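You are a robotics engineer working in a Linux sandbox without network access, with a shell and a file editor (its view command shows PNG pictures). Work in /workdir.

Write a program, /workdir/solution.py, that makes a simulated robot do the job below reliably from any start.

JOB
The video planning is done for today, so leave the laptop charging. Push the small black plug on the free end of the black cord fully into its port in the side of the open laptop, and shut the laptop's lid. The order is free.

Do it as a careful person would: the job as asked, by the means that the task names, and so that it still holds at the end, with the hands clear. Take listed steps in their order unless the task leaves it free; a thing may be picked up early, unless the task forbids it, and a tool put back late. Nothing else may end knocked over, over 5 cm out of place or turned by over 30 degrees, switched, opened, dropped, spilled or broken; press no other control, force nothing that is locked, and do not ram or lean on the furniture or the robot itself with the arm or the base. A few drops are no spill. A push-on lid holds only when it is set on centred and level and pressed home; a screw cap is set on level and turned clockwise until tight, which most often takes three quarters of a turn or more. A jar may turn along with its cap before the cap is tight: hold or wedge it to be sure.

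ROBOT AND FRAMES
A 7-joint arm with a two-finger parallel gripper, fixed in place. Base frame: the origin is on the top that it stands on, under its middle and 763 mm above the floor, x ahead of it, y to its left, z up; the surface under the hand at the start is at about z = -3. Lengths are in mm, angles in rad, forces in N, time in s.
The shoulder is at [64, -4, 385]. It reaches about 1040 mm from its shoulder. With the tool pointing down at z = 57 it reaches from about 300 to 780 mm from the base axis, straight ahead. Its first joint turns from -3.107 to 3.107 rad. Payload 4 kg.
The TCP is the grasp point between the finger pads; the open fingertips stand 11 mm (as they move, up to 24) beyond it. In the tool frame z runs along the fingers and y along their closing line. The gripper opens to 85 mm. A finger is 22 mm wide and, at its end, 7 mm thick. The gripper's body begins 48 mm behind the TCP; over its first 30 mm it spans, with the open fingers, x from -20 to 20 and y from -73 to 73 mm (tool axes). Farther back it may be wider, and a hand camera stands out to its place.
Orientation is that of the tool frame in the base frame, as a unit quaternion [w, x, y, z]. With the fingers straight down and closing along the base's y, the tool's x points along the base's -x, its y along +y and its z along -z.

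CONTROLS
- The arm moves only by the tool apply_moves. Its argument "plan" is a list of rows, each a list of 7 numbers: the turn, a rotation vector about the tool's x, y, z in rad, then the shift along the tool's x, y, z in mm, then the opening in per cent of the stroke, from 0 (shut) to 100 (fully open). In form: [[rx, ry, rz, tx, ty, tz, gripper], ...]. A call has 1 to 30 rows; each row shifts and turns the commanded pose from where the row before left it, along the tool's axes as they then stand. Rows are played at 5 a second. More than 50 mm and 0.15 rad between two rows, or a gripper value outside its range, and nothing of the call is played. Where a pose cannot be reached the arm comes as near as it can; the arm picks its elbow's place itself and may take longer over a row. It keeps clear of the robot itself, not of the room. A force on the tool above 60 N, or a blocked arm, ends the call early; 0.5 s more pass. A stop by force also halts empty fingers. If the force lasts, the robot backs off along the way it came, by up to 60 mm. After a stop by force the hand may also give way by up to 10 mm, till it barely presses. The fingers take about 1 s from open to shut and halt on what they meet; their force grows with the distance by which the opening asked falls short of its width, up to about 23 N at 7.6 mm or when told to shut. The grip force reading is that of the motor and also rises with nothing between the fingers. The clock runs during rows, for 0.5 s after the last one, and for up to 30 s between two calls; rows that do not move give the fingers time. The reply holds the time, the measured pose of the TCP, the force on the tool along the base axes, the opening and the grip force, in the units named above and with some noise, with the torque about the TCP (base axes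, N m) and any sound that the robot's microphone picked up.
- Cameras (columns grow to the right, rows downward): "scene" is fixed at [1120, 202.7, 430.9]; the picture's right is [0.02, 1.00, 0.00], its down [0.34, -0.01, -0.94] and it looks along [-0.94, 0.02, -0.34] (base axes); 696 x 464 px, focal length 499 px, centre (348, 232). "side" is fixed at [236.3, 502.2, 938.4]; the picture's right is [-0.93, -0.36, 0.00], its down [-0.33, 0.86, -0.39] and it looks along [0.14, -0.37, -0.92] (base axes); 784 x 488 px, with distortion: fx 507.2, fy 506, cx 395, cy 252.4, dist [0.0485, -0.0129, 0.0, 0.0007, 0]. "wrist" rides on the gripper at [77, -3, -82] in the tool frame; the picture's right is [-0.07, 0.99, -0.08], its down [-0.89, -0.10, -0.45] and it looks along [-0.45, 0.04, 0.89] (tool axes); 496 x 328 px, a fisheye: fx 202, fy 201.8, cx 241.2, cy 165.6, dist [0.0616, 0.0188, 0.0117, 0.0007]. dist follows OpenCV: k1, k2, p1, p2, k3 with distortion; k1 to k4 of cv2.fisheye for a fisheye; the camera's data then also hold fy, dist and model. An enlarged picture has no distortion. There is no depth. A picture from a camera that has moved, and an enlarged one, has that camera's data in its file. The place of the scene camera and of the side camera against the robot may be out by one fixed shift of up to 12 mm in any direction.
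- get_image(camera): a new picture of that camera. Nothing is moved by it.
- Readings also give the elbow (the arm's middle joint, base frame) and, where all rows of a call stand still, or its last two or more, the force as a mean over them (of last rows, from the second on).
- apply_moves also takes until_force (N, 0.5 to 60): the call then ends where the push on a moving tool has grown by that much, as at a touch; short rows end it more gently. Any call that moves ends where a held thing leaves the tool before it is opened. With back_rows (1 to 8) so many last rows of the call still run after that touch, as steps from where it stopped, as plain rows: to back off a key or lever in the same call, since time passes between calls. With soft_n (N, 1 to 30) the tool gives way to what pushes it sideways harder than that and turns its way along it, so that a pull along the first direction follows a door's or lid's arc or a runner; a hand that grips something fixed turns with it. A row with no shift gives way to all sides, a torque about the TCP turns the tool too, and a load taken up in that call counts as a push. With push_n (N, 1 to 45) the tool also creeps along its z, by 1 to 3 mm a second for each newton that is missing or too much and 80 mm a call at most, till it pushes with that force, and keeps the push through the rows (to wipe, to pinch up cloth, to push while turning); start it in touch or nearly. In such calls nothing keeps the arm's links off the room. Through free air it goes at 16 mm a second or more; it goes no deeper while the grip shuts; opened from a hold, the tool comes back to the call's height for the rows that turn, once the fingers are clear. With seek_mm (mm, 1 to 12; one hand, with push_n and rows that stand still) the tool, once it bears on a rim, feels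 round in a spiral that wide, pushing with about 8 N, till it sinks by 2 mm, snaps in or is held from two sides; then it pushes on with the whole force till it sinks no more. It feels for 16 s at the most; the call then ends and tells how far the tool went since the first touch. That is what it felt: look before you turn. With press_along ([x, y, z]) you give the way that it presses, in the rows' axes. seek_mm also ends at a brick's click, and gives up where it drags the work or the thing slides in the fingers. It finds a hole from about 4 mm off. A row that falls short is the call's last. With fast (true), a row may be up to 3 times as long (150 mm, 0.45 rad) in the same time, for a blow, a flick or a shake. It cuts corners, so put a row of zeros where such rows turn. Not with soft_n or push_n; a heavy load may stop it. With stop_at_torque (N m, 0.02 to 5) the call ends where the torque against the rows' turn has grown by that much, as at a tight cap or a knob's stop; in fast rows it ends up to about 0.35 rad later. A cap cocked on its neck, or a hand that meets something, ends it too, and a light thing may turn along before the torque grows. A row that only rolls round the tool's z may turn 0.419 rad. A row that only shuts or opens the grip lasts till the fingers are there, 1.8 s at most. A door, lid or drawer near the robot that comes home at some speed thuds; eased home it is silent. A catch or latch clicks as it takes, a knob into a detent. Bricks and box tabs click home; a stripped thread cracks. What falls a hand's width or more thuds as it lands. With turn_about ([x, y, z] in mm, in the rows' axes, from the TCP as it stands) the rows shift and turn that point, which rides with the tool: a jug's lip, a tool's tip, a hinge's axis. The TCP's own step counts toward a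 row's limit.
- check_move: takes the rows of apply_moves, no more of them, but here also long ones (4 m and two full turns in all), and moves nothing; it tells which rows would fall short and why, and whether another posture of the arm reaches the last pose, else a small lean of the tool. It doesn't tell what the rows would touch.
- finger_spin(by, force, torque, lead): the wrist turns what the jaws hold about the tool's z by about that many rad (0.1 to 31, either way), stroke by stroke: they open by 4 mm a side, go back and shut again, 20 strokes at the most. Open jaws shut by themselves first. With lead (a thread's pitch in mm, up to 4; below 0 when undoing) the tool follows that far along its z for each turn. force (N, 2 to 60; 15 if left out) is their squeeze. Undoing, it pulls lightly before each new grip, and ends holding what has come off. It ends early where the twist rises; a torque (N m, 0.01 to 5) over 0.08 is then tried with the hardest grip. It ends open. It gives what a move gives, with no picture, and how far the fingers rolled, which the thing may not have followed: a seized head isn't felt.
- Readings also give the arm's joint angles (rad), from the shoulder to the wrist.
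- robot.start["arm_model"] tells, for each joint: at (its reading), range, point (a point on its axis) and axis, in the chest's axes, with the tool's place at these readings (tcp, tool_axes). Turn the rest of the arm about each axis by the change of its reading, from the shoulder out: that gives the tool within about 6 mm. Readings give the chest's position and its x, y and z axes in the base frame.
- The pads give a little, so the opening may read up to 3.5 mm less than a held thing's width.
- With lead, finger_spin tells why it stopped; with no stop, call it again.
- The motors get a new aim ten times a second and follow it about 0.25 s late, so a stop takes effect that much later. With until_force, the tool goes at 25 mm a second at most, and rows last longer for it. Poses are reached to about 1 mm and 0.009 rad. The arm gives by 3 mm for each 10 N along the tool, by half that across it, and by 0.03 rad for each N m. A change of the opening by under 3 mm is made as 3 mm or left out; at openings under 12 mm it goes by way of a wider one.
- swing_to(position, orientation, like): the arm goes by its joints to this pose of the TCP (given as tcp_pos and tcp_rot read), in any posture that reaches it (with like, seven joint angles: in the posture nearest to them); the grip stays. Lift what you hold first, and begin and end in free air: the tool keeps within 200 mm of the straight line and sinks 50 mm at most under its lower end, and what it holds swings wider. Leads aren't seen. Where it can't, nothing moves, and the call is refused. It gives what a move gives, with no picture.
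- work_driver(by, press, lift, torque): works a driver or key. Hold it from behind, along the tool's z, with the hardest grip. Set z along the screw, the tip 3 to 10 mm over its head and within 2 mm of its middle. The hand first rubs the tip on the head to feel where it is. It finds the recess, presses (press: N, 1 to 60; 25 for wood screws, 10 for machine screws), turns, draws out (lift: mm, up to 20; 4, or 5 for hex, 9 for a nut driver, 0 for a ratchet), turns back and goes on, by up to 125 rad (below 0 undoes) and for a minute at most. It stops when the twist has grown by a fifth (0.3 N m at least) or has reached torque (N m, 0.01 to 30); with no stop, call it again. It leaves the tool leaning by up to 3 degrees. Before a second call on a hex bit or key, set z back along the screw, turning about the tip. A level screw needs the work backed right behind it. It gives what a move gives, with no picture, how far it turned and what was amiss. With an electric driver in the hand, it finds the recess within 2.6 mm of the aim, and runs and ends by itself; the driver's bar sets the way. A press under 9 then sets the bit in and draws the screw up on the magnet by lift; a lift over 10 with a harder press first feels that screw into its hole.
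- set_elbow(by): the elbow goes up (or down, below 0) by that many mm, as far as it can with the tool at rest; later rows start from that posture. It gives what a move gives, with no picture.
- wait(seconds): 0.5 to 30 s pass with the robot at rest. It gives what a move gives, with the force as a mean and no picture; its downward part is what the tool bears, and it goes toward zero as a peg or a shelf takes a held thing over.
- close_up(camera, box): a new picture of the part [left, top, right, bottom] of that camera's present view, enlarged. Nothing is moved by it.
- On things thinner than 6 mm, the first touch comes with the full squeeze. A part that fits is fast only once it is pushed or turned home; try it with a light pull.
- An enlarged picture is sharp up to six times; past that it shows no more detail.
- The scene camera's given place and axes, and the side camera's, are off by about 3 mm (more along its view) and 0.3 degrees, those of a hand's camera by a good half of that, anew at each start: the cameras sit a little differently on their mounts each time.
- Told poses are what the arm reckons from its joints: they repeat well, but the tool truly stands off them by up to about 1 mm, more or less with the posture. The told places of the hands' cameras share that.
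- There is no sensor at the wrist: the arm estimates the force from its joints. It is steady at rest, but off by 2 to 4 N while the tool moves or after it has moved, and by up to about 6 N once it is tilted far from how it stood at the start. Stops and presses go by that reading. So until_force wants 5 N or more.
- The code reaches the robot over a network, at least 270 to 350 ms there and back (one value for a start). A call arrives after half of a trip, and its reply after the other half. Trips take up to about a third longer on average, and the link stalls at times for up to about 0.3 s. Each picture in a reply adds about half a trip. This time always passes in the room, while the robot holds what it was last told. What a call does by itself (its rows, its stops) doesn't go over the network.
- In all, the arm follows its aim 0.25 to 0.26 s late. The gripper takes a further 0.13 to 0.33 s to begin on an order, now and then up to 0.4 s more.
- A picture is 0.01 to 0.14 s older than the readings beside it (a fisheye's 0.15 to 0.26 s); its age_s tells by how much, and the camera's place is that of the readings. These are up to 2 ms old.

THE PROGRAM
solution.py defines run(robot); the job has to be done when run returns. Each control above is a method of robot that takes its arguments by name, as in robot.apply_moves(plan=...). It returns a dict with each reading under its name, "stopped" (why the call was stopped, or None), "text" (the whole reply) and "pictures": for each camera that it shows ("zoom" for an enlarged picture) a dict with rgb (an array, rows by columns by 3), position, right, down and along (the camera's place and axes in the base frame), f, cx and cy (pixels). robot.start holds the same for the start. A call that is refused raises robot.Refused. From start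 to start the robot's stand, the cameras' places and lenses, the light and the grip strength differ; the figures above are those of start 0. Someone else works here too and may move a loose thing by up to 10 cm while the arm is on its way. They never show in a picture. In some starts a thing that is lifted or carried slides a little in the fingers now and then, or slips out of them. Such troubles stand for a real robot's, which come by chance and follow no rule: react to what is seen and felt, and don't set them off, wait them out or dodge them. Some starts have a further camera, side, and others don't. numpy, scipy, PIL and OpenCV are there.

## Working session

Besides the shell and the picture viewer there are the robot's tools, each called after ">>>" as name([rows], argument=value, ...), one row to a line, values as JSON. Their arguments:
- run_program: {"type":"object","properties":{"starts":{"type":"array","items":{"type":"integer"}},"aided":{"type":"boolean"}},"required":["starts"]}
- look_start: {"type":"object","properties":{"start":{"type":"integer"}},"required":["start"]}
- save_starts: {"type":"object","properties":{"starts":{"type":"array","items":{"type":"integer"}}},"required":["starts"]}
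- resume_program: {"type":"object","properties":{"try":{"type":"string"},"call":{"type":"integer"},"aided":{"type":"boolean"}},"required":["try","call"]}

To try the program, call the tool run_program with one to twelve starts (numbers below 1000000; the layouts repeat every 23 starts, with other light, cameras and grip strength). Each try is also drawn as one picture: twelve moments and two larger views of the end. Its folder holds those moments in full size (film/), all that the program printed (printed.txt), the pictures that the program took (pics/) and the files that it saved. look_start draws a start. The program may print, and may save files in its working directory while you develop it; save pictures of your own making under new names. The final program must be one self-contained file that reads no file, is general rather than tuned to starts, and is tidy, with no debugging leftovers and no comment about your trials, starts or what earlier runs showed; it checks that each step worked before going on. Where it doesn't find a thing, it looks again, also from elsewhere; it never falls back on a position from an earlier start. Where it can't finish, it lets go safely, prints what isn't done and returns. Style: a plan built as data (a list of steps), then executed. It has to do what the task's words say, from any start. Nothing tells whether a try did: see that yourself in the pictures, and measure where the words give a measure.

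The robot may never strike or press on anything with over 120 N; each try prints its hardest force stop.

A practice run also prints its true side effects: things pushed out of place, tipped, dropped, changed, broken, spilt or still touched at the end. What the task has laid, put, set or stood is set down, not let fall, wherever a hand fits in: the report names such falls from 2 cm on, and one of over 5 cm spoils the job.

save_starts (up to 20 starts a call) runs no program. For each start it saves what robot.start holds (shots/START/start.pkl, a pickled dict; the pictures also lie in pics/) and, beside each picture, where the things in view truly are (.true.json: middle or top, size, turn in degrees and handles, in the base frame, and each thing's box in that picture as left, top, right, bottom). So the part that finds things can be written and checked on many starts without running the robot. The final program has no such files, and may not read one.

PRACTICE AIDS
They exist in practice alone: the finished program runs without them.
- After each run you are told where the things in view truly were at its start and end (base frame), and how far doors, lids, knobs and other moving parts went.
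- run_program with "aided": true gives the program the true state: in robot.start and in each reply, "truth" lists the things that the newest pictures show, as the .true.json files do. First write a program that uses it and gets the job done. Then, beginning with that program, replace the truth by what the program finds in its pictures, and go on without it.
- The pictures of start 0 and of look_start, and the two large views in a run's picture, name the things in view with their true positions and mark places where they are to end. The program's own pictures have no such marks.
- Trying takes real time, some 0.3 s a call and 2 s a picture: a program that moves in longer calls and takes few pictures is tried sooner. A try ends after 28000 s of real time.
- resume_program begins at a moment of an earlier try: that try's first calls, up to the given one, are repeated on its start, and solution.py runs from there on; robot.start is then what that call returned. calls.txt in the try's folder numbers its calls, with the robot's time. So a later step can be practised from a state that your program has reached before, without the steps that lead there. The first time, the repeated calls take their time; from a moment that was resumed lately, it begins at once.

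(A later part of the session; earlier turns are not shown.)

View /workdir/dev/m_scene0.png

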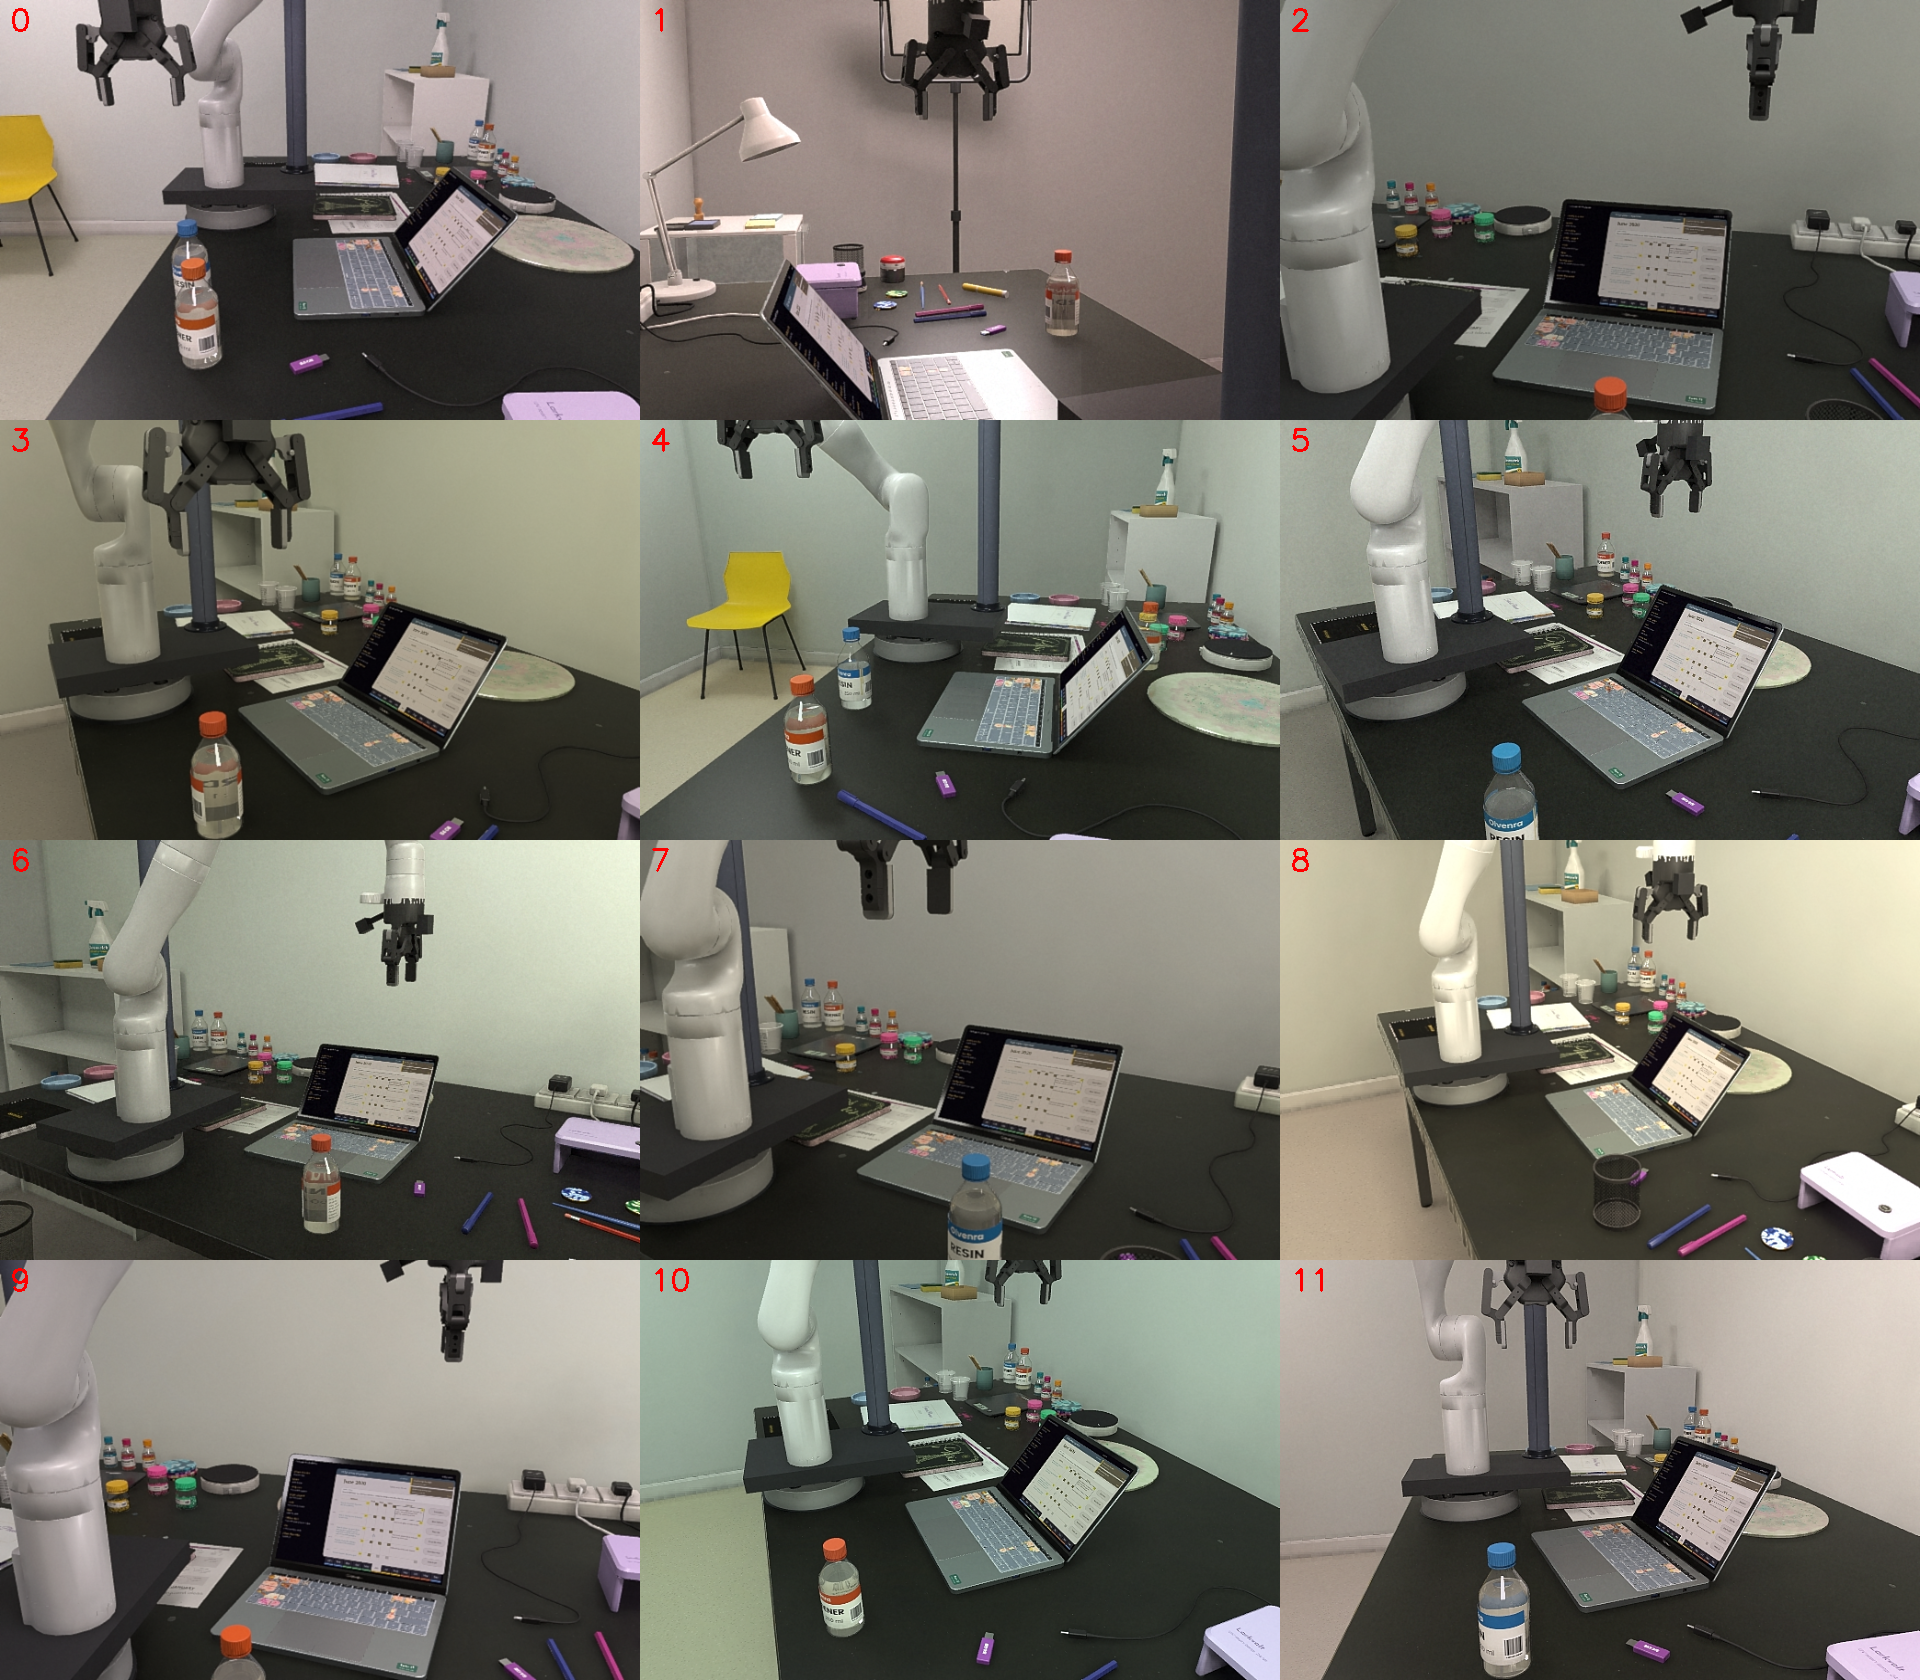

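View /workdir/dev/m_side0.png

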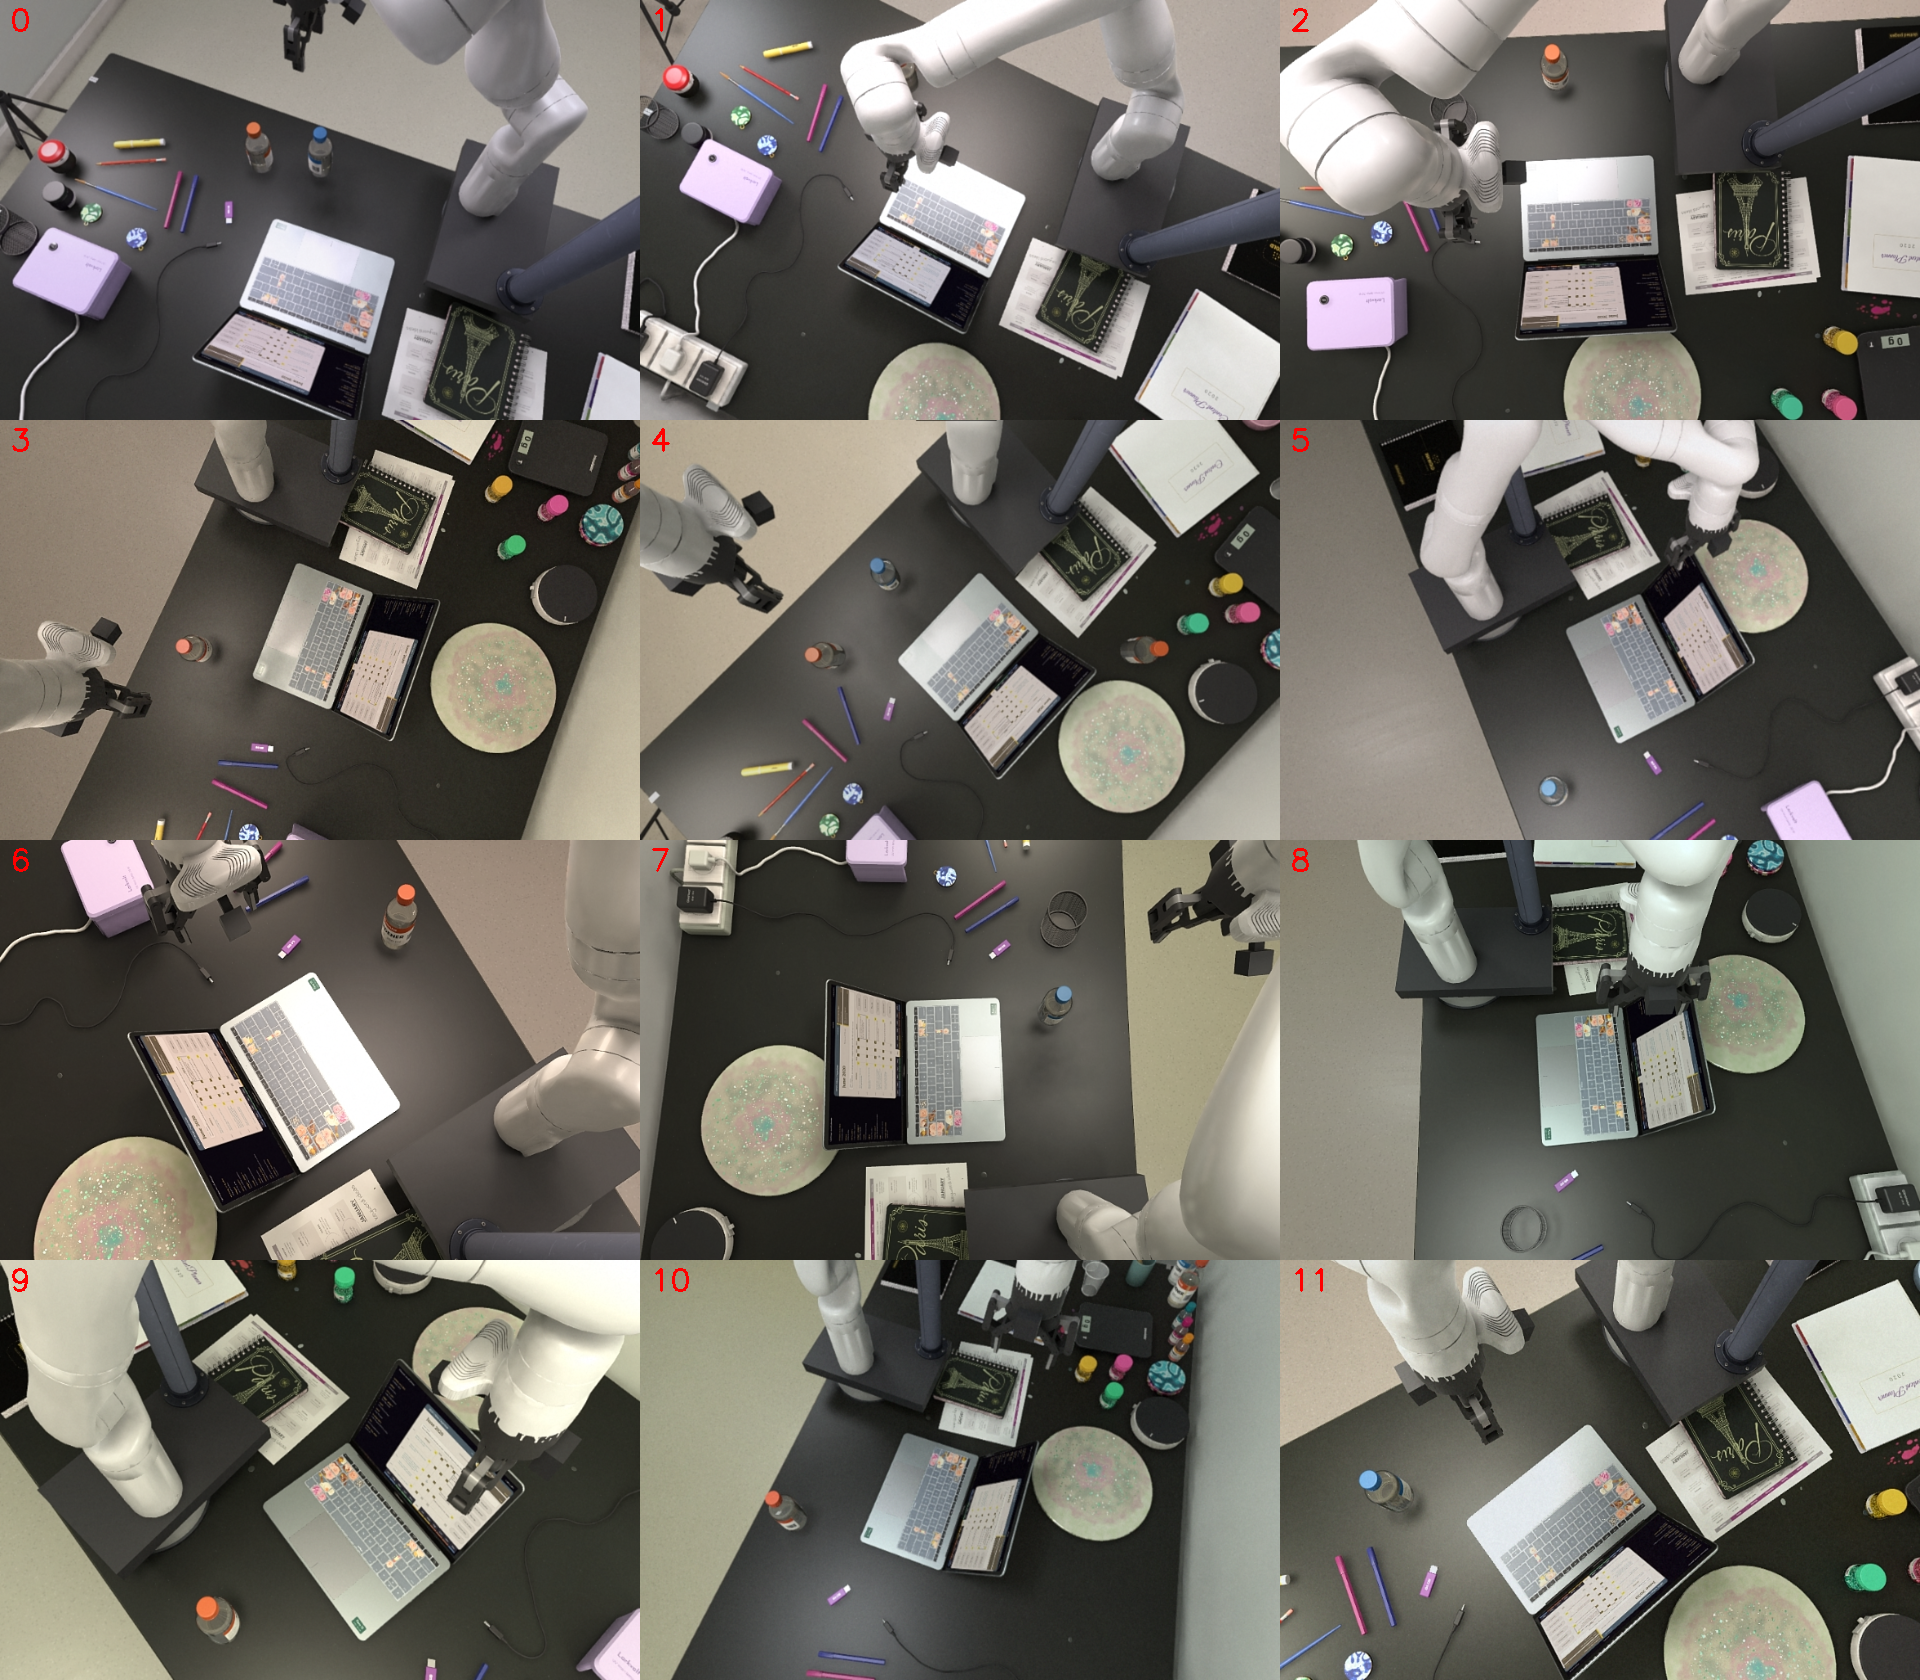

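```bash
cd /workdir; cat > dev/lib0.py <<'E'
import numpy as np, cv2, pickle
from scipy.spatial.transform import Rotation as Rot

def quat_to_R(q): return Rot.from_quat([q[1],q[2],q[3],q[0]]).as_matrix()
def R_to_quat(R):
    x,y,z,w=Rot.from_matrix(R).as_quat(); return [float(w),float(x),float(y),float(z)]
def down(yaw,pitch=0.0,roll=0.0):
    """tool x (camera side) points along yaw; pitch>0 swings fingers away from camera side"""
    c,s=np.cos(yaw),np.sin(yaw)
    R=np.array([[c,s,0],[s,-c,0],[0,0,-1.0]])
    return R@Rot.from_rotvec([0,-pitch,0]).as_matrix()@Rot.from_rotvec([roll,0,0]).as_matrix()
class Arm:
    def __init__(s,robot):
        s.r=robot; s.take(robot.start); s.cp=s.p.copy(); s.cR=s.R.copy(); s.g=min(100,robot.start['grip_width']/0.85); s.n=0
    def take(s,rep):
        s.last=rep
        if 'tcp_pos' in rep:
            s.p=np.array(rep['tcp_pos'],float); s.R=quat_to_R(rep['tcp_rot'])
        return rep
    def rows(s,way,step=45,turn=0.14,g=None):
        p,R=s.cp,s.cR; out=[]
        g=s.g if g is None else g
        for (p1,R1) in way:
            p1=np.array(p1,float)
            rv=Rot.from_matrix(R.T@R1).as_rotvec()
            n=max(1,int(np.ceil(np.linalg.norm(p1-p)/step)),int(np.ceil(np.linalg.norm(rv)/turn)))
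            d=(p1-p)/n; dR=Rot.from_rotvec(rv/n).as_matrix()
            for i in range(n):
                out.append([*map(float,rv/n),*map(float,R.T@d),float(g)]); R=R@dR; p=p+d
        return out,p,R
    def go(s,way,step=45,turn=0.14,g=None,still=0,**kw):
        rows,p,R=s.rows(way,step,turn,g)
        if g is not None: s.g=g
        rows+= [[0,0,0,0,0,0,s.g]]*still
        for i in range(0,len(rows),30):
            rep=s.take(s.r.apply_moves(plan=rows[i:i+30],**kw))
            if rep['stopped']: break
        s.cp,s.cR=p,R
        print('go',np.round(p,1),'at',s.p,'rot err',np.round(Rot.from_matrix(R.T@s.R).as_rotvec(),3),'F',rep['contact_force'],'w',rep['grip_width'],rep['gripper_force'],'j',rep['joint angles'],rep['stopped'],list(rep.get('pictures',{})))
        if rep['stopped']: s.cp,s.cR=s.p.copy(),s.R.copy(); print(rep['text'])
        return rep
    def save(s,name,rep):
        pickle.dump(rep,open(name+'.pkl','wb'))
    def pic(s,name,cam='wrist',box=None):
        rep=s.r.get_image(camera=cam) if box is None else s.r.close_up(camera=cam,box=[int(b) for b in box])
        s.save(name,rep)
        return list(rep['pictures'].values())[0]
def project(c,P):
    P=np.atleast_2d(P)-c['position']
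    x,y,z=P@c['right'],P@c['down'],P@c['along']
    fy=c.get('fy',c['f'])
    if c.get('model')=='fisheye':
        r=np.hypot(x,y)+1e-9; t=np.arctan2(r,z); k=c['dist']
        td=t*(1+k[0]*t**2+k[1]*t**4+k[2]*t**6+k[3]*t**8)
        a,b=x/r*td,y/r*td
    else:
        a,b=x/z,y/z
        if c.get('dist') is not None:
            k1,k2,p1,p2,k3=c['dist']; r2=a*a+b*b; m=1+k1*r2+k2*r2**2+k3*r2**3
            a,b=a*m+2*p1*a*b+p2*(r2+2*a*a),b*m+p1*(r2+2*b*b)+2*p2*a*b
    return np.stack([c['cx']+c['f']*a,c['cy']+fy*b],-1)
def box_at(c,P,zoom):
    h,w=c['rgb'].shape[:2]; u,v=project(c,P)[0]; bw,bh=w/zoom,h/zoom
    l=np.clip(u-bw/2,0,w-bw); t=np.clip(v-bh/2,0,h-bh)
    return [l,t,l+bw,t+bh]
E
cat > dev/e1.py <<'E'
def run(robot):
    A=Arm(robot)
    T={t['name']:t for t in (robot.start['truth']['things'] if isinstance(robot.start['truth'],dict) else robot.start['truth'])}
    print(robot.start['truth'])
    plug=np.array(T['charging plug']['centre']); lid=T['laptop lid']
    piv=np.array(lid['pivot']); ax=-np.array(lid['axis']); ax/=np.linalg.norm(ax); back=np.cross([0,0,1],ax)
    port=piv+ax*152-back*46+[0,0,-4]
    p0=A.p.copy()
    rows,_,_=A.rows([([520,100,340],down(np.pi*1.5)),([560,280,330],down(0))],step=200,turn=1)
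    print(robot.check_move(plan=rows)['text'])
    rows,_,_=A.rows([([520,100,340],down(np.pi*.5)),([560,280,330],down(0))],step=200,turn=1)
    print(robot.check_move(plan=rows))
    A.go([([520,100,340],down(np.pi*1.5)),([560,280,330],down(0))])
    c=A.pic('a'); 
    rep=robot.close_up(camera='wrist',box=[150,80,330,200]); print({k:v for k,v in rep.items() if k!='pictures'},{k:(v if k!='rgb' else v.shape) for k,v in rep['pictures']['zoom'].items()})
    A.pic('a_plug',box=box_at(c,plug,4))
    A.go([(plug+[0,0,100],down(0))])
    c=A.pic('b'); A.pic('b_plug',box=box_at(c,plug,5)); A.pic('b_port',box=box_at(c,port,3))
    A.go([(port+[50,0,40],down(0,0.4))])
    c=A.pic('c'); A.pic('c_port',box=box_at(c,port,2)); A.pic('c_port2',box=box_at(c,port,6))
    c=A.pic('s','scene'); A.pic('s_port','scene',box=box_at(c,port,3))
E
cat dev/lib0.py dev/e1.py > solution.py
```

```text
(no output)
```

>>> run_program(starts=[0], aided=true)

```text
start 0: the program ran to its end; ended at 15 s after 16 calls; force stops 0; side effects: none; picture: runs/003_start0/film.png
truly, at the start (base frame, mm): charging plug middle [601.0, 286.0, 2.0], turned 122.0 degrees; laptop lid middle [328.0, 447.0, 88.0], turned to 127.4 degrees (shut 0.0, open 127.0); sealed resin bottle middle [435.0, 6.0, 72.0], turned 69.0 degrees; sealed hardener bottle middle [578.0, 50.0, 72.0], turned 12.0 degrees; usb stick middle [599.0, 200.0, 1.0], turned 26.0 degrees; trackpad middle [336.0, 217.0, 7.0], slid to -0.0 (shut 0.0, open 1.0)
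truly, at the end (base frame, mm): charging plug middle [601.0, 286.0, 2.0], turned 122.0 degrees; laptop charging port middle [483.0, 339.0, 4.0], turned 92.0 degrees; laptop lid middle [328.0, 447.0, 88.0], turned to 127.4 degrees (shut 0.0, open 127.0); backslash key middle [460.0, 332.0, 8.0], slid to -0.0 (shut 0.0, open 1.0); power key middle [459.0, 364.0, 8.0], slid to -0.0 (shut 0.0, open 1.0); backspace key middle [455.0, 350.0, 8.0], slid to -0.0 (shut 0.0, open 1.0); enter key middle [454.0, 313.0, 8.0], slid to -0.0 (shut 0.0, open 1.0); right bracket key middle [441.0, 331.0, 8.0], slid to -0.0 (shut 0.0, open 1.0); right arrow key middle [462.0, 276.0, 8.0], slid to -0.0 (shut 0.0, open 1.0); right shift key middle [450.0, 294.0, 8.0], slid to -0.0 (shut 0.0, open 1.0); volume up key middle [440.0, 364.0, 8.0], slid to -0.0 (shut 0.0, open 1.0); equals key middle [431.0, 349.0, 8.0], slid to -0.0 (shut 0.0, open 1.0); up arrow key middle [443.0, 280.0, 8.0], slid to -0.0 (shut 0.0, open 1.0); quote key middle [428.0, 312.0, 8.0], slid to -0.0 (shut 0.0, open 1.0); left bracket key middle [422.0, 330.0, 8.0], slid to -0.0 (shut 0.0, open 1.0); down arrow key middle [443.0, 271.0, 8.0], slid to -0.0 (shut 0.0, open 1.0)
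truly, parts that move: laptop lid turns from 0 (shut) to 127 (open) degrees: 127.4 at the start, 127.4 to 127.4 on the way, 127.4 at the end; trackpad slides from 0 (shut) to 1 (open) mm: -0 at the start, -0 to -0 on the way, -0 at the end; right arrow key slides from 0 (shut) to 1 (open) mm: -0 at the start, -0 to -0 on the way, -0 at the end; right shift key slides from 0 (shut) to 1 (open) mm: -0 at the start, -0 to -0 on the way, -0 at the end; enter key slides from 0 (shut) to 1 (open) mm: -0 at the start, -0 to -0 on the way, -0 at the end; backslash key slides from 0 (shut) to 1 (open) mm: -0 at the start, -0 to -0 on the way, -0 at the end; down arrow key slides from 0 (shut) to 1 (open) mm: -0 at the start, -0 to -0 on the way, -0 at the end; up arrow key slides from 0 (shut) to 1 (open) mm: -0 at the start, -0 to -0 on the way, -0 at the end
shut_open': [0.0, 1.0]}, {'name': 'backslash key', 'centre': [460.0, 332.0, 8.0], 'handles': [[460.0, 332.0, 10.0]], 'moves': 'slides', 'axis': [0.0, 0.0, -1.0], 'now': -0.0, 'shut_open': [0.0, 1.0]}, {'name': 'usb stick', 'centre': [599.0, 200.0, 1.0], 'size': [18.0, 8.0, 54.0], 'yaw': 26.0, 'tilt': 90, 'foot_top_z': [-3.0, 6.0]}, {'name': 'down arrow key', 'centre': [443.0, 271.0, 8.0], 'handles': [[443.0, 271.0, 10.0]], 'moves': 'slides', 'axis': [0.0, 0.0, -1.0], 'now': -0.0, 'shut_open': [0.0, 1.0]}, {'name': 'up arrow key', 'centre': [443.0, 280.0, 8.0], 'handles': [[443.0, 280.0, 10.0]], 'moves': 'slides', 'axis': [0.0, 0.0, -1.0], 'now': -0.0, 'shut_open': [0.0, 1.0]}, {'name': 'backspace key', 'centre': [455.0, 350.0, 8.0], 'handles': [[455.0, 350.0, 10.0]], 'moves': 'slides', 'axis': [0.0, 0.0, -1.0], 'now': -0.0, 'shut_open': [0.0, 1.0]}, {'name': 'right bracket key', 'centre': [441.0, 331.0, 8.0], 'handles': [[441.0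, 331.0, 10.0]], 'moves': 'slides', 'axis': [0.0, 0.0, -1.0], 'now': -0.0, 'shut_open': [0.0, 1.0]}, {'name': 'power key', 'centre': [459.0, 364.0, 8.0], 'handles': [[459.0, 364.0, 10.0]], 'moves': 'slides', 'axis': [0.0, 0.0, -1.0], 'now': -0.0, 'shut_open': [0.0, 1.0]}, {'name': 'left arrow key', 'centre': [424.0, 275.0, 8.0], 'handles': [[424.0, 275.0, 10.0]], 'moves': 'slides', 'axis': [0.0, 0.0, -1.0], 'now': -0.0, 'shut_open': [0.0, 1.0]}, {'name': 'quote key', 'centre': [428.0, 312.0, 8.0], 'handles': [[428.0, 312.0, 10.0]], 'moves': 'slides', 'axis': [0.0, 0.0, -1.0], 'now': -0.0, 'shut_open': [0.0, 1.0]}, {'name': 'slash key', 'centre': [419.0, 293.0, 8.0], 'handles': [[419.0, 293.0, 10.0]], 'moves': 'slides', 'axis': [0.0, 0.0, -1.0], 'now': -0.0, 'shut_open': [0.0, 1.0]}, {'name': 'volume up key', 'centre': [440.0, 364.0, 8.0], 'handles': [[440.0, 364.0, 10.0]], 'moves': 'slides', 'axis': [0.0, 0.0, -1.0], 'now': -0.0, 'shut_open': [0.0, 1.0]}]} {'position': array([636.3, 283.6, 411.9]), 'right': array([-0.0741, -0.9941,  0.079 ]), 'down': array([-0.887 ,  0.1019,  0.4505]), 'along': array([-0.4559, -0.0367, -0.8893]), 'f': 500.4, 'cx': 251.6, 'cy': 320.5, 'age_s': 0.195, 'rgb': (496, 496, 3)}
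go [601. 286. 102.] at [600.9 285.3 101.5] rot err [-0.004 -0.002  0.004] F [-0.1, 0.4, -0.3] w 85.3 0.0 j [0.73, 1.077, 0.529, 1.197, -0.55, 1.011, -0.147] None []
go [533.7 339.1  44. ] at [533.8 338.7  44.6] rot err [-0.005 -0.001  0.005] F [0.8, -0.5, -0.6] w 85.3 0.1 j [0.646, 1.353, 0.415, 0.749, -0.579, 1.487, -0.304] None []
```

```bash
cd /workdir; ls runs/003_start0 runs/003_start0/pics; cut -c1-400 runs/003_start0/printed.txt; cat runs/003_start0/calls.txt | cut -c1-200; python3 -c "
import pickle
d=pickle.load(open('runs/003_start0/c_port.pkl','rb'))
print(d.keys()); print(d['text']); print([t for t in d['truth'] if 'key' not in t['name']])
print({k:(v if k!='rgb' else v.shape) for k,v in d['pictures']['zoom'].items()})
"
cat > dev/mont.py <<'E'
import sys,pickle,cv2,numpy as np
def load(f):
    if f.endswith('.pkl'):
        d=pickle.load(open(f,'rb'))
        if 'pictures' in d: d=list(d['pictures'].values())[0]
        return d['rgb'][:,:,::-1].copy()
    return cv2.imread(f)
def mont(ims,cols,out,gamma=1.0):
    H=max(i.shape[0] for i in ims);W=max(i.shape[1] for i in ims)
    rows=(len(ims)+cols-1)//cols
    M=np.zeros((H*rows,W*cols,3),np.uint8)
    for k,i in enumerate(ims):
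        if i.ndim==2: i=cv2.cvtColor(i,cv2.COLOR_GRAY2BGR)
        M[k//cols*H:k//cols*H+i.shape[0],k%cols*W:k%cols*W+i.shape[1]]=i
    M=(255*(M/255.)**gamma).astype(np.uint8)
    cv2.imwrite(out,M)
if __name__=='__main__':
    mont([load(f) for f in sys.argv[3:]],int(sys.argv[1]),'dev/m.png',float(sys.argv[2]))
E
cd runs/003_start0; F=$(for n in a a_plug b b_plug b_port c c_port c_port2 s_port; do echo $PWD/$n.pkl; done); cd /workdir; python3 dev/mont.py 3 0.8 $F
```

```text
runs/003_start0:
a.pkl
a_plug.pkl
b.pkl
b_plug.pkl
b_port.pkl
c.pkl
c_port.pkl
c_port2.pkl
calls.txt
film
film.png
pics
printed.txt
s.pkl
s_port.pkl
solution.py

runs/003_start0/pics:
000_scene.json
000_scene.png
000_side.json
000_side.png
000_wrist.json
000_wrist.png
005_wrist.json
005_wrist.png
006_zoom.json
006_zoom.png
007_zoom.json
007_zoom.png
009_wrist.json
009_wrist.png
010_zoom.json
010_zoom.png
011_zoom.json
011_zoom.png
014_wrist.json
014_wrist.png
015_zoom.json
015_zoom.png
016_zoom.json
016_zoom.png
017_scene.json
017_scene.png
018_zoom.json
018_zoom.png
[{'name': 'charging plug', 'centre': [601.0, 286.0, 2.0], 'size': [11.0, 10.0, 46.0], 'yaw': 122.0, 'tilt': 90, 'foot_top_z': [-3.0, 7.0]}, {'name': 'laptop lid', 'centre': [328.0, 447.0, 88.0], 'handles': [[326.0, 509.0, 169.0]], 'moves': 'turns', 'axis': [-1.0, -0.04, 0.0], 'pivot': [330.0, 379.0, 8.0], 'now': 127.4, 'shut_open': [0.0, 127.0]}, {'name': 'sealed resin bottle', 'centre': [435.0, 6
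every row is in reach
{'stopped': None, 'text': 'would fall short: row 2, 3, 4 (row 2: joint 6, 7 at its end (1 is at the shoulder); short by 57.0 mm and 0.646 rad; another posture of the arm reaches the last pose)', 'would fall short': 'row 2, 3, 4 (row 2: joint 6, 7 at its end (1 is at the shoulder); short by 57.0 mm and 0.646 rad; another posture of the arm reaches the last pose)', 'truth': [{'name': 'charging plug'
go [560. 280. 330.] at [561.2 279.4 330.1] rot err [-0.004 -0.002  0.   ] F [-0.6, -0.6, 0.3] w 85.3 0.0 j [0.806, 0.735, 0.632, 1.122, -0.41, 1.407, -0.239] None []
{'stopped': None, 'text': '2.48 times; it has an f, cx and cy of its own', '2.48 times; it has an f, cx and cy of its own': '', 'truth': [{'name': 'charging plug', 'centre': [601.0, 286.0, 2.0], 'size': [11.0, 10.0, 46.0], 'yaw': 122.0, 'tilt': 90, 'foot_top_z': [-3.0, 7.0]}, {'name': 'laptop lid', 'centre': [328.0, 447.0, 88.0], 'handles': [[326.0, 509.0, 169.0]], 'moves': 'turns', 'axis': [-1.0,
go [601. 286. 102.] at [600.9 285.3 101.5] rot err [-0.004 -0.002  0.004] F [-0.1, 0.4, -0.3] w 85.3 0.0 j [0.73, 1.077, 0.529, 1.197, -0.55, 1.011, -0.147] None []
go [533.7 339.1  44. ] at [533.8 338.7  44.6] rot err [-0.005 -0.001  0.005] F [0.8, -0.5, -0.6] w 85.3 0.1 j [0.646, 1.353, 0.415, 0.749, -0.579, 1.487, -0.304] None []
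1 0.2 s check_move
2 0.5 s check_move
3 6.2 s apply_moves
4 6.5 s get_image
5 7.0 s close_up
6 7.5 s close_up
7 9.8 s apply_moves
8 10.2 s get_image
9 10.7 s close_up
10 11.1 s close_up
11 12.6 s apply_moves
12 13.0 s get_image
13 13.5 s close_up
14 13.9 s close_up
15 14.5 s get_image
16 15.0 s close_up
dict_keys(['stopped', 'text', '1.62 times; it has an f, cx and cy of its own', 'truth', 'pictures'])
1.62 times; it has an f, cx and cy of its own
[{'name': 'charging plug', 'centre': [601.0, 286.0, 2.0], 'size': [11.0, 10.0, 46.0], 'yaw': 122.0, 'tilt': 90, 'foot_top_z': [-3.0, 7.0]}, {'name': 'laptop charging port', 'centre': [483.0, 339.0, 4.0], 'size': [7.0, 6.0, 2.0], 'yaw': 92.0, 'tilt': 90, 'foot_top_z': [1.0, 7.0]}, {'name': 'laptop lid', 'centre': [328.0, 447.0, 88.0], 'handles': [[326.0, 509.0, 169.0]], 'moves': 'turns', 'axis': [-1.0, -0.04, 0.0], 'pivot': [330.0, 379.0, 8.0], 'now': 127.4, 'shut_open': [0.0, 127.0]}]
{'position': array([635.8, 342.7,  90.4]), 'right': array([-0.0397, -0.994 ,  0.1015]), 'down': array([-0.6436,  0.1032,  0.7584]), 'along': array([-0.7643, -0.0353, -0.6439]), 'f': 328.1, 'cx': 245.9, 'cy': 171.0, 'age_s': 0.216, 'rgb': (496, 496, 3)}
```

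View /workdir/dev/m.png

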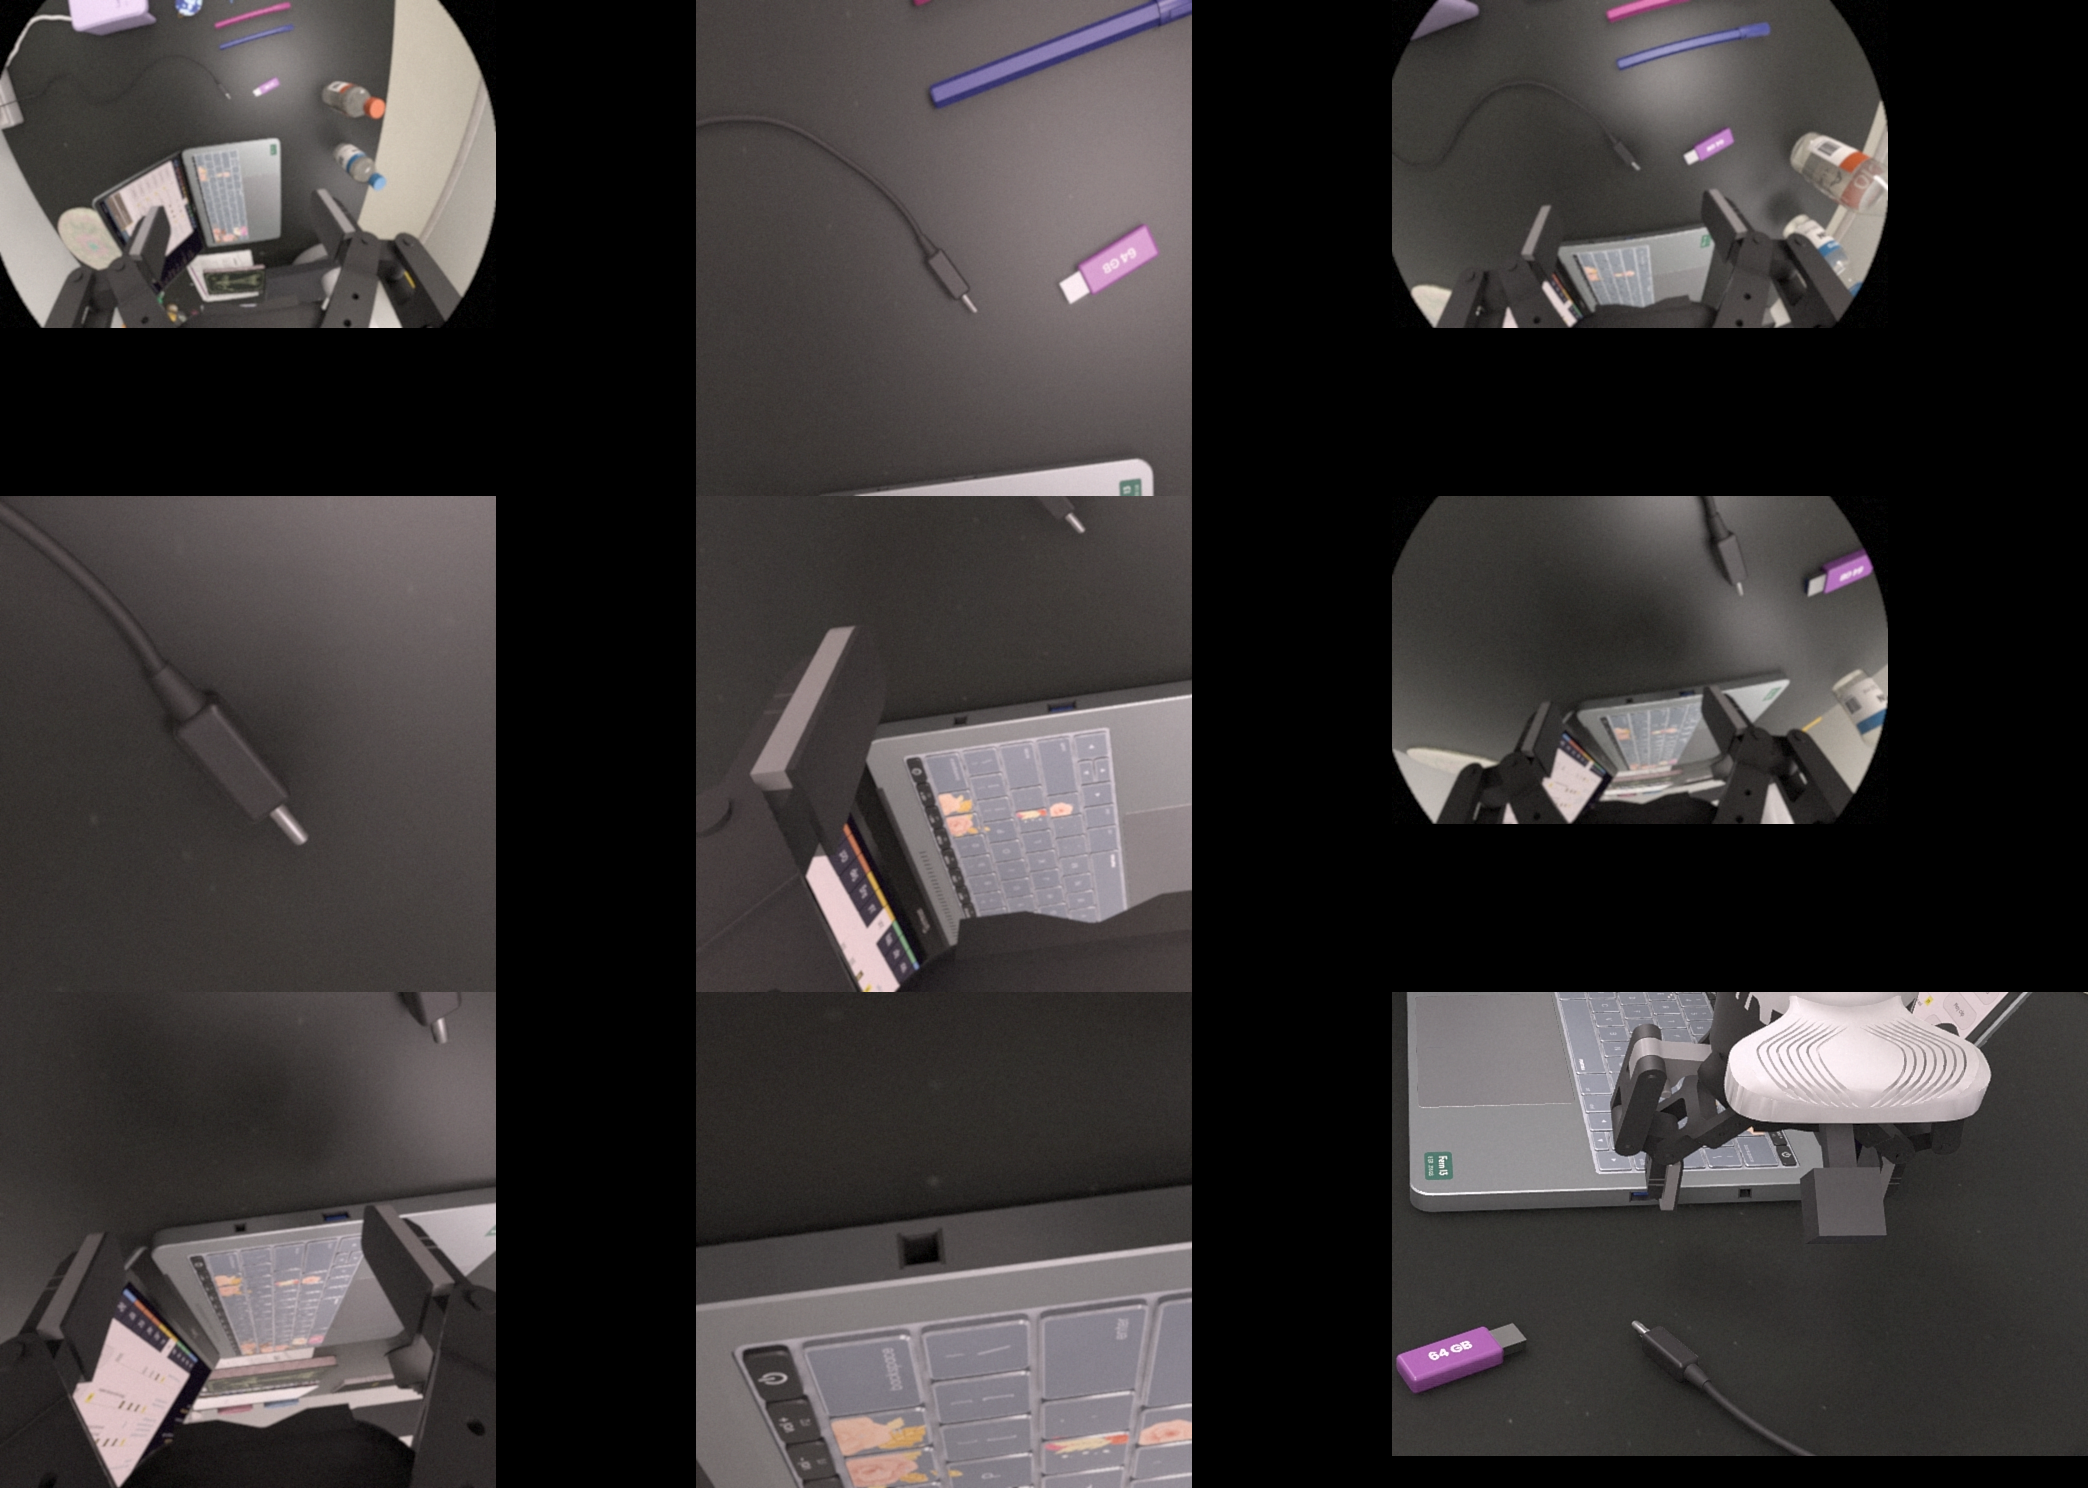

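```bash
cd /workdir; cat > dev/s2.py <<'E'
import pickle,numpy as np
exec(open('dev/lib0.py').read())
np.set_printoptions(suppress=True,precision=2,linewidth=200)
for s in range(0,40,2):
    d=pickle.load(open(f'shots/{s}/start.pkl','rb'))
    c=d['pictures']['wrist'];R=quat_to_R(d['tcp_rot'])
    print(s,R.T@(c['position']-d['tcp_pos']),R.T@c['along'],R.T@c['right'],c['f'],c['rgb'].shape[:2],c.get('model'),np.array(d['joint angles']))
E
python3 dev/s2.py
cat > dev/e2.py <<'E'
def tr(rep,*names):
    T={t['name']:t for t in rep['truth']}
    for n in names:
        if n in T: print('   ',n,{k:v for k,v in T[n].items() if k in('centre','yaw','tilt','now','pivot','axis','foot_top_z')})
    return T
def run(robot):
    A=Arm(robot)
    rep=A.take(robot.swing_to(position=[560,280,330],orientation=R_to_quat(down(0)),like=[0.806, 0.735, 0.632, 1.122, -0.41, 1.407, -0.239]))
    print(rep['text']); A.cp,A.cR=np.array([560,280,330.]),down(0)
    T=tr(robot.get_image(camera='wrist'),'charging plug','laptop lid')
    plug=np.array(T['charging plug']['centre']); lid=T['laptop lid']; py=np.radians(T['charging plug']['yaw']-90)
    piv=np.array(lid['pivot']); ax=-np.array(lid['axis']); ax/=np.linalg.norm(ax); back=np.cross([0,0,1],ax); ly=np.arctan2(ax[1],ax[0])
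    port=piv+ax*152-back*46+[0,0,-4]
    A.go([(port+ax*50+[0,0,50],down(ly))])
    c=A.pic('a'); rep=robot.close_up(camera='wrist',box=box_at(c,port,4)); T=tr(rep,'laptop charging port')
    port=np.array(T['laptop charging port']['centre']); print('rel',(port-piv)@ax,(port-piv)@back)
    ly=np.radians(T['laptop charging port']['yaw']-90); ax=np.array([np.cos(ly),np.sin(ly),0]);back=np.cross([0,0,1],ax)
    R=down(py); gp=plug+R[:,0]*2
    A.go([(gp+[0,0,50],R)],g=35)
    A.go([(gp+[0,0,28],R)])
    c=A.pic('b'); A.pic('b_z',box=box_at(c,plug,6))
    rep=A.go([(gp+[0,0,10],R)],step=2,until_force=6)
    rep=A.take(robot.wait(seconds=0.5)); print(rep['text'])
    zt=A.p[2]
    A.go([([gp[0],gp[1],zt+2],R)])
    A.go([],g=0,still=3)
    box=box_at(A.pic('c'),A.p+A.R@[-8,0,19],7)
    A.pic('c_z',box=box); zg=A.p[2]
    A.go([(A.cp+[0,0,25],R)],step=15)
    R=down(ly)
    A.go([(np.r_[(port+ax*45)[:2],zg+25],R)],step=25)
    A.go([(np.r_[(port+ax*32)[:2],zg+2],R)],step=15)
    A.pic('d_z',box=box); tr(A.last,'charging plug')
    for k in range(12):
        rep=A.go([(A.cp-ax*2,R)],still=2); print(rep['wrist_torque'], rep.get('sound')); tr(rep,'charging plug','laptop charging port')
        if k in(2,5): A.pic('e_z%d'%k,box=box)
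        if np.array(rep['contact_force'])@ax>25: break
    print(rep['text'])
    A.pic('f_z',box=box)
    A.go([],g=35,still=2)
    A.pic('g_z',box=box)
    A.go([(A.cp+[0,0,40],R)])
    A.go([(A.cp-ax*70+[0,0,20],R)])
    c=A.pic('h'); A.pic('h_z',box=box_at(c,port,6));tr(A.last,'charging plug','laptop charging port')
E
cat dev/lib0.py dev/e2.py > solution.py
```

```text
0 [ 75.84  -3.97 -82.07] [-0.45  0.04  0.89] [-0.07  0.99 -0.08] 202.0 (328, 496) fisheye [ 0.84  0.69  1.54  1.74 -0.7   1.43 -2.33]
2 [ 82.    1.7 -81.8] [-0.47 -0.03  0.88] [-0.06  1.   -0.  ] 224.9 (328, 496) fisheye [ 0.25  0.5  -0.45  1.35  0.22  1.34  2.43]
4 [ 74.6   0.7 -86.1] [-0.36  0.03  0.93] [ 0.04  1.   -0.02] 216.4 (328, 496) fisheye [-0.83  0.83 -1.68  1.44  0.84  1.74  2.42]
6 [ 82.4  -2.5 -83.4] [-0.36  0.04  0.93] [ 0.06  1.   -0.01] 203.9 (328, 496) fisheye [ 0.46  0.49 -0.27  1.37  0.13  1.29  2.4 ]
8 [ 80.8   4.3 -81.9] [-0.4   0.04  0.92] [ 0.02  1.   -0.03] 224.5 (328, 496) fisheye [ 0.89  0.38 -0.11  1.4   0.04  1.36  2.15]
10 [ 75.47  -3.43 -83.81] [-0.41 -0.    0.91] [-0.05  1.   -0.02] 218.5 (328, 496) fisheye [ 1.31  0.33 -0.07  1.42  0.03  1.39  1.76]
12 [ 78.69  -7.16 -80.7 ] [-0.37  0.04  0.93] [-0.05  1.   -0.06] 212.8 (328, 496) fisheye [-0.74  0.71 -1.63  1.5   0.71  1.66  2.31]
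14 [ 77.7  -0.1 -80.4] [-0.48  0.01  0.88] [ 0.02  1.   -0.  ] 216.9 (328, 496) fisheye [ 1.37  0.36 -0.08  1.5   0.03  1.28  1.69]
16 [ 75.2   -1.55 -83.8 ] [-0.44 -0.07  0.9 ] [-0.08  1.    0.04] 207.9 (328, 496) fisheye [-0.21  0.29 -0.82  1.72  0.22  1.23  2.48]
18 [ 71.39  -3.64 -81.  ] [-0.41 -0.05  0.91] [0.07 0.99 0.08] 199.2 (328, 496) fisheye [ 0.87  0.46  0.09  1.23 -0.04  1.45  2.36]
20 [ 82.5  -1.1 -85. ] [-0.36 -0.01  0.93] [-0.07  1.   -0.02] 195.7 (328, 496) fisheye [-0.83  0.72 -1.64  1.51  0.72  1.66  2.39]
22 [ 74.6   3.1 -81.7] [-0.5   0.04  0.87] [ 0.02  1.   -0.03] 204.1 (328, 496) fisheye [ 1.37  0.33 -0.04  1.42  0.01  1.39  1.73]
24 [ 83.5   2.7 -85.2] [-0.5  -0.01  0.86] [-0.04  1.   -0.01] 212.7 (328, 496) fisheye [ 1.28  0.3  -0.09  1.71  0.03  1.12  1.76]
26 [ 72.2   2.  -81.8] [-0.38  0.07  0.92] [ 0.05  1.   -0.05] 211.9 (328, 496) fisheye [ 1.27  0.38 -0.13  1.59  0.05  1.17  1.73]
28 [ 78.2    2.46 -81.2 ] [-0.43 -0.01  0.9 ] [0.03 1.   0.02] 215.6 (328, 496) fisheye [ 0.95  0.43 -0.1   1.5   0.04  1.21  2.09]
30 [ 73.99   4.35 -81.4 ] [-0.47 -0.05  0.88] [-0.03  1.    0.04] 221.0 (328, 496) fisheye [ 0.24  0.5  -0.45  1.35  0.22  1.33  2.45]
32 [ 72.31   2.11 -82.2 ] [-0.44  0.02  0.9 ] [-0.08  1.   -0.06] 209.0 (328, 496) fisheye [ 0.97  0.44 -0.09  1.44  0.04  1.26  2.07]
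34 [ 74.69  -3.65 -83.4 ] [-0.38 -0.05  0.92] [-0.11  0.99  0.  ] 226.8 (328, 496) fisheye [ 0.88  0.29 -0.07  1.57  0.02  1.28  2.19]
36 [ 75.59   4.25 -81.1 ] [-0.37 -0.05  0.93] [-0.1   0.99  0.01] 223.5 (328, 496) fisheye [ 0.69  0.39 -0.12  1.59  0.05  1.16  2.33]
38 [ 78.13   0.4  -85.86] [-0.46  0.01  0.89] [0.08 1.   0.03] 222.7 (328, 496) fisheye [ 0.4   0.51  0.75  1.42 -0.35  1.35 -2.78]
```

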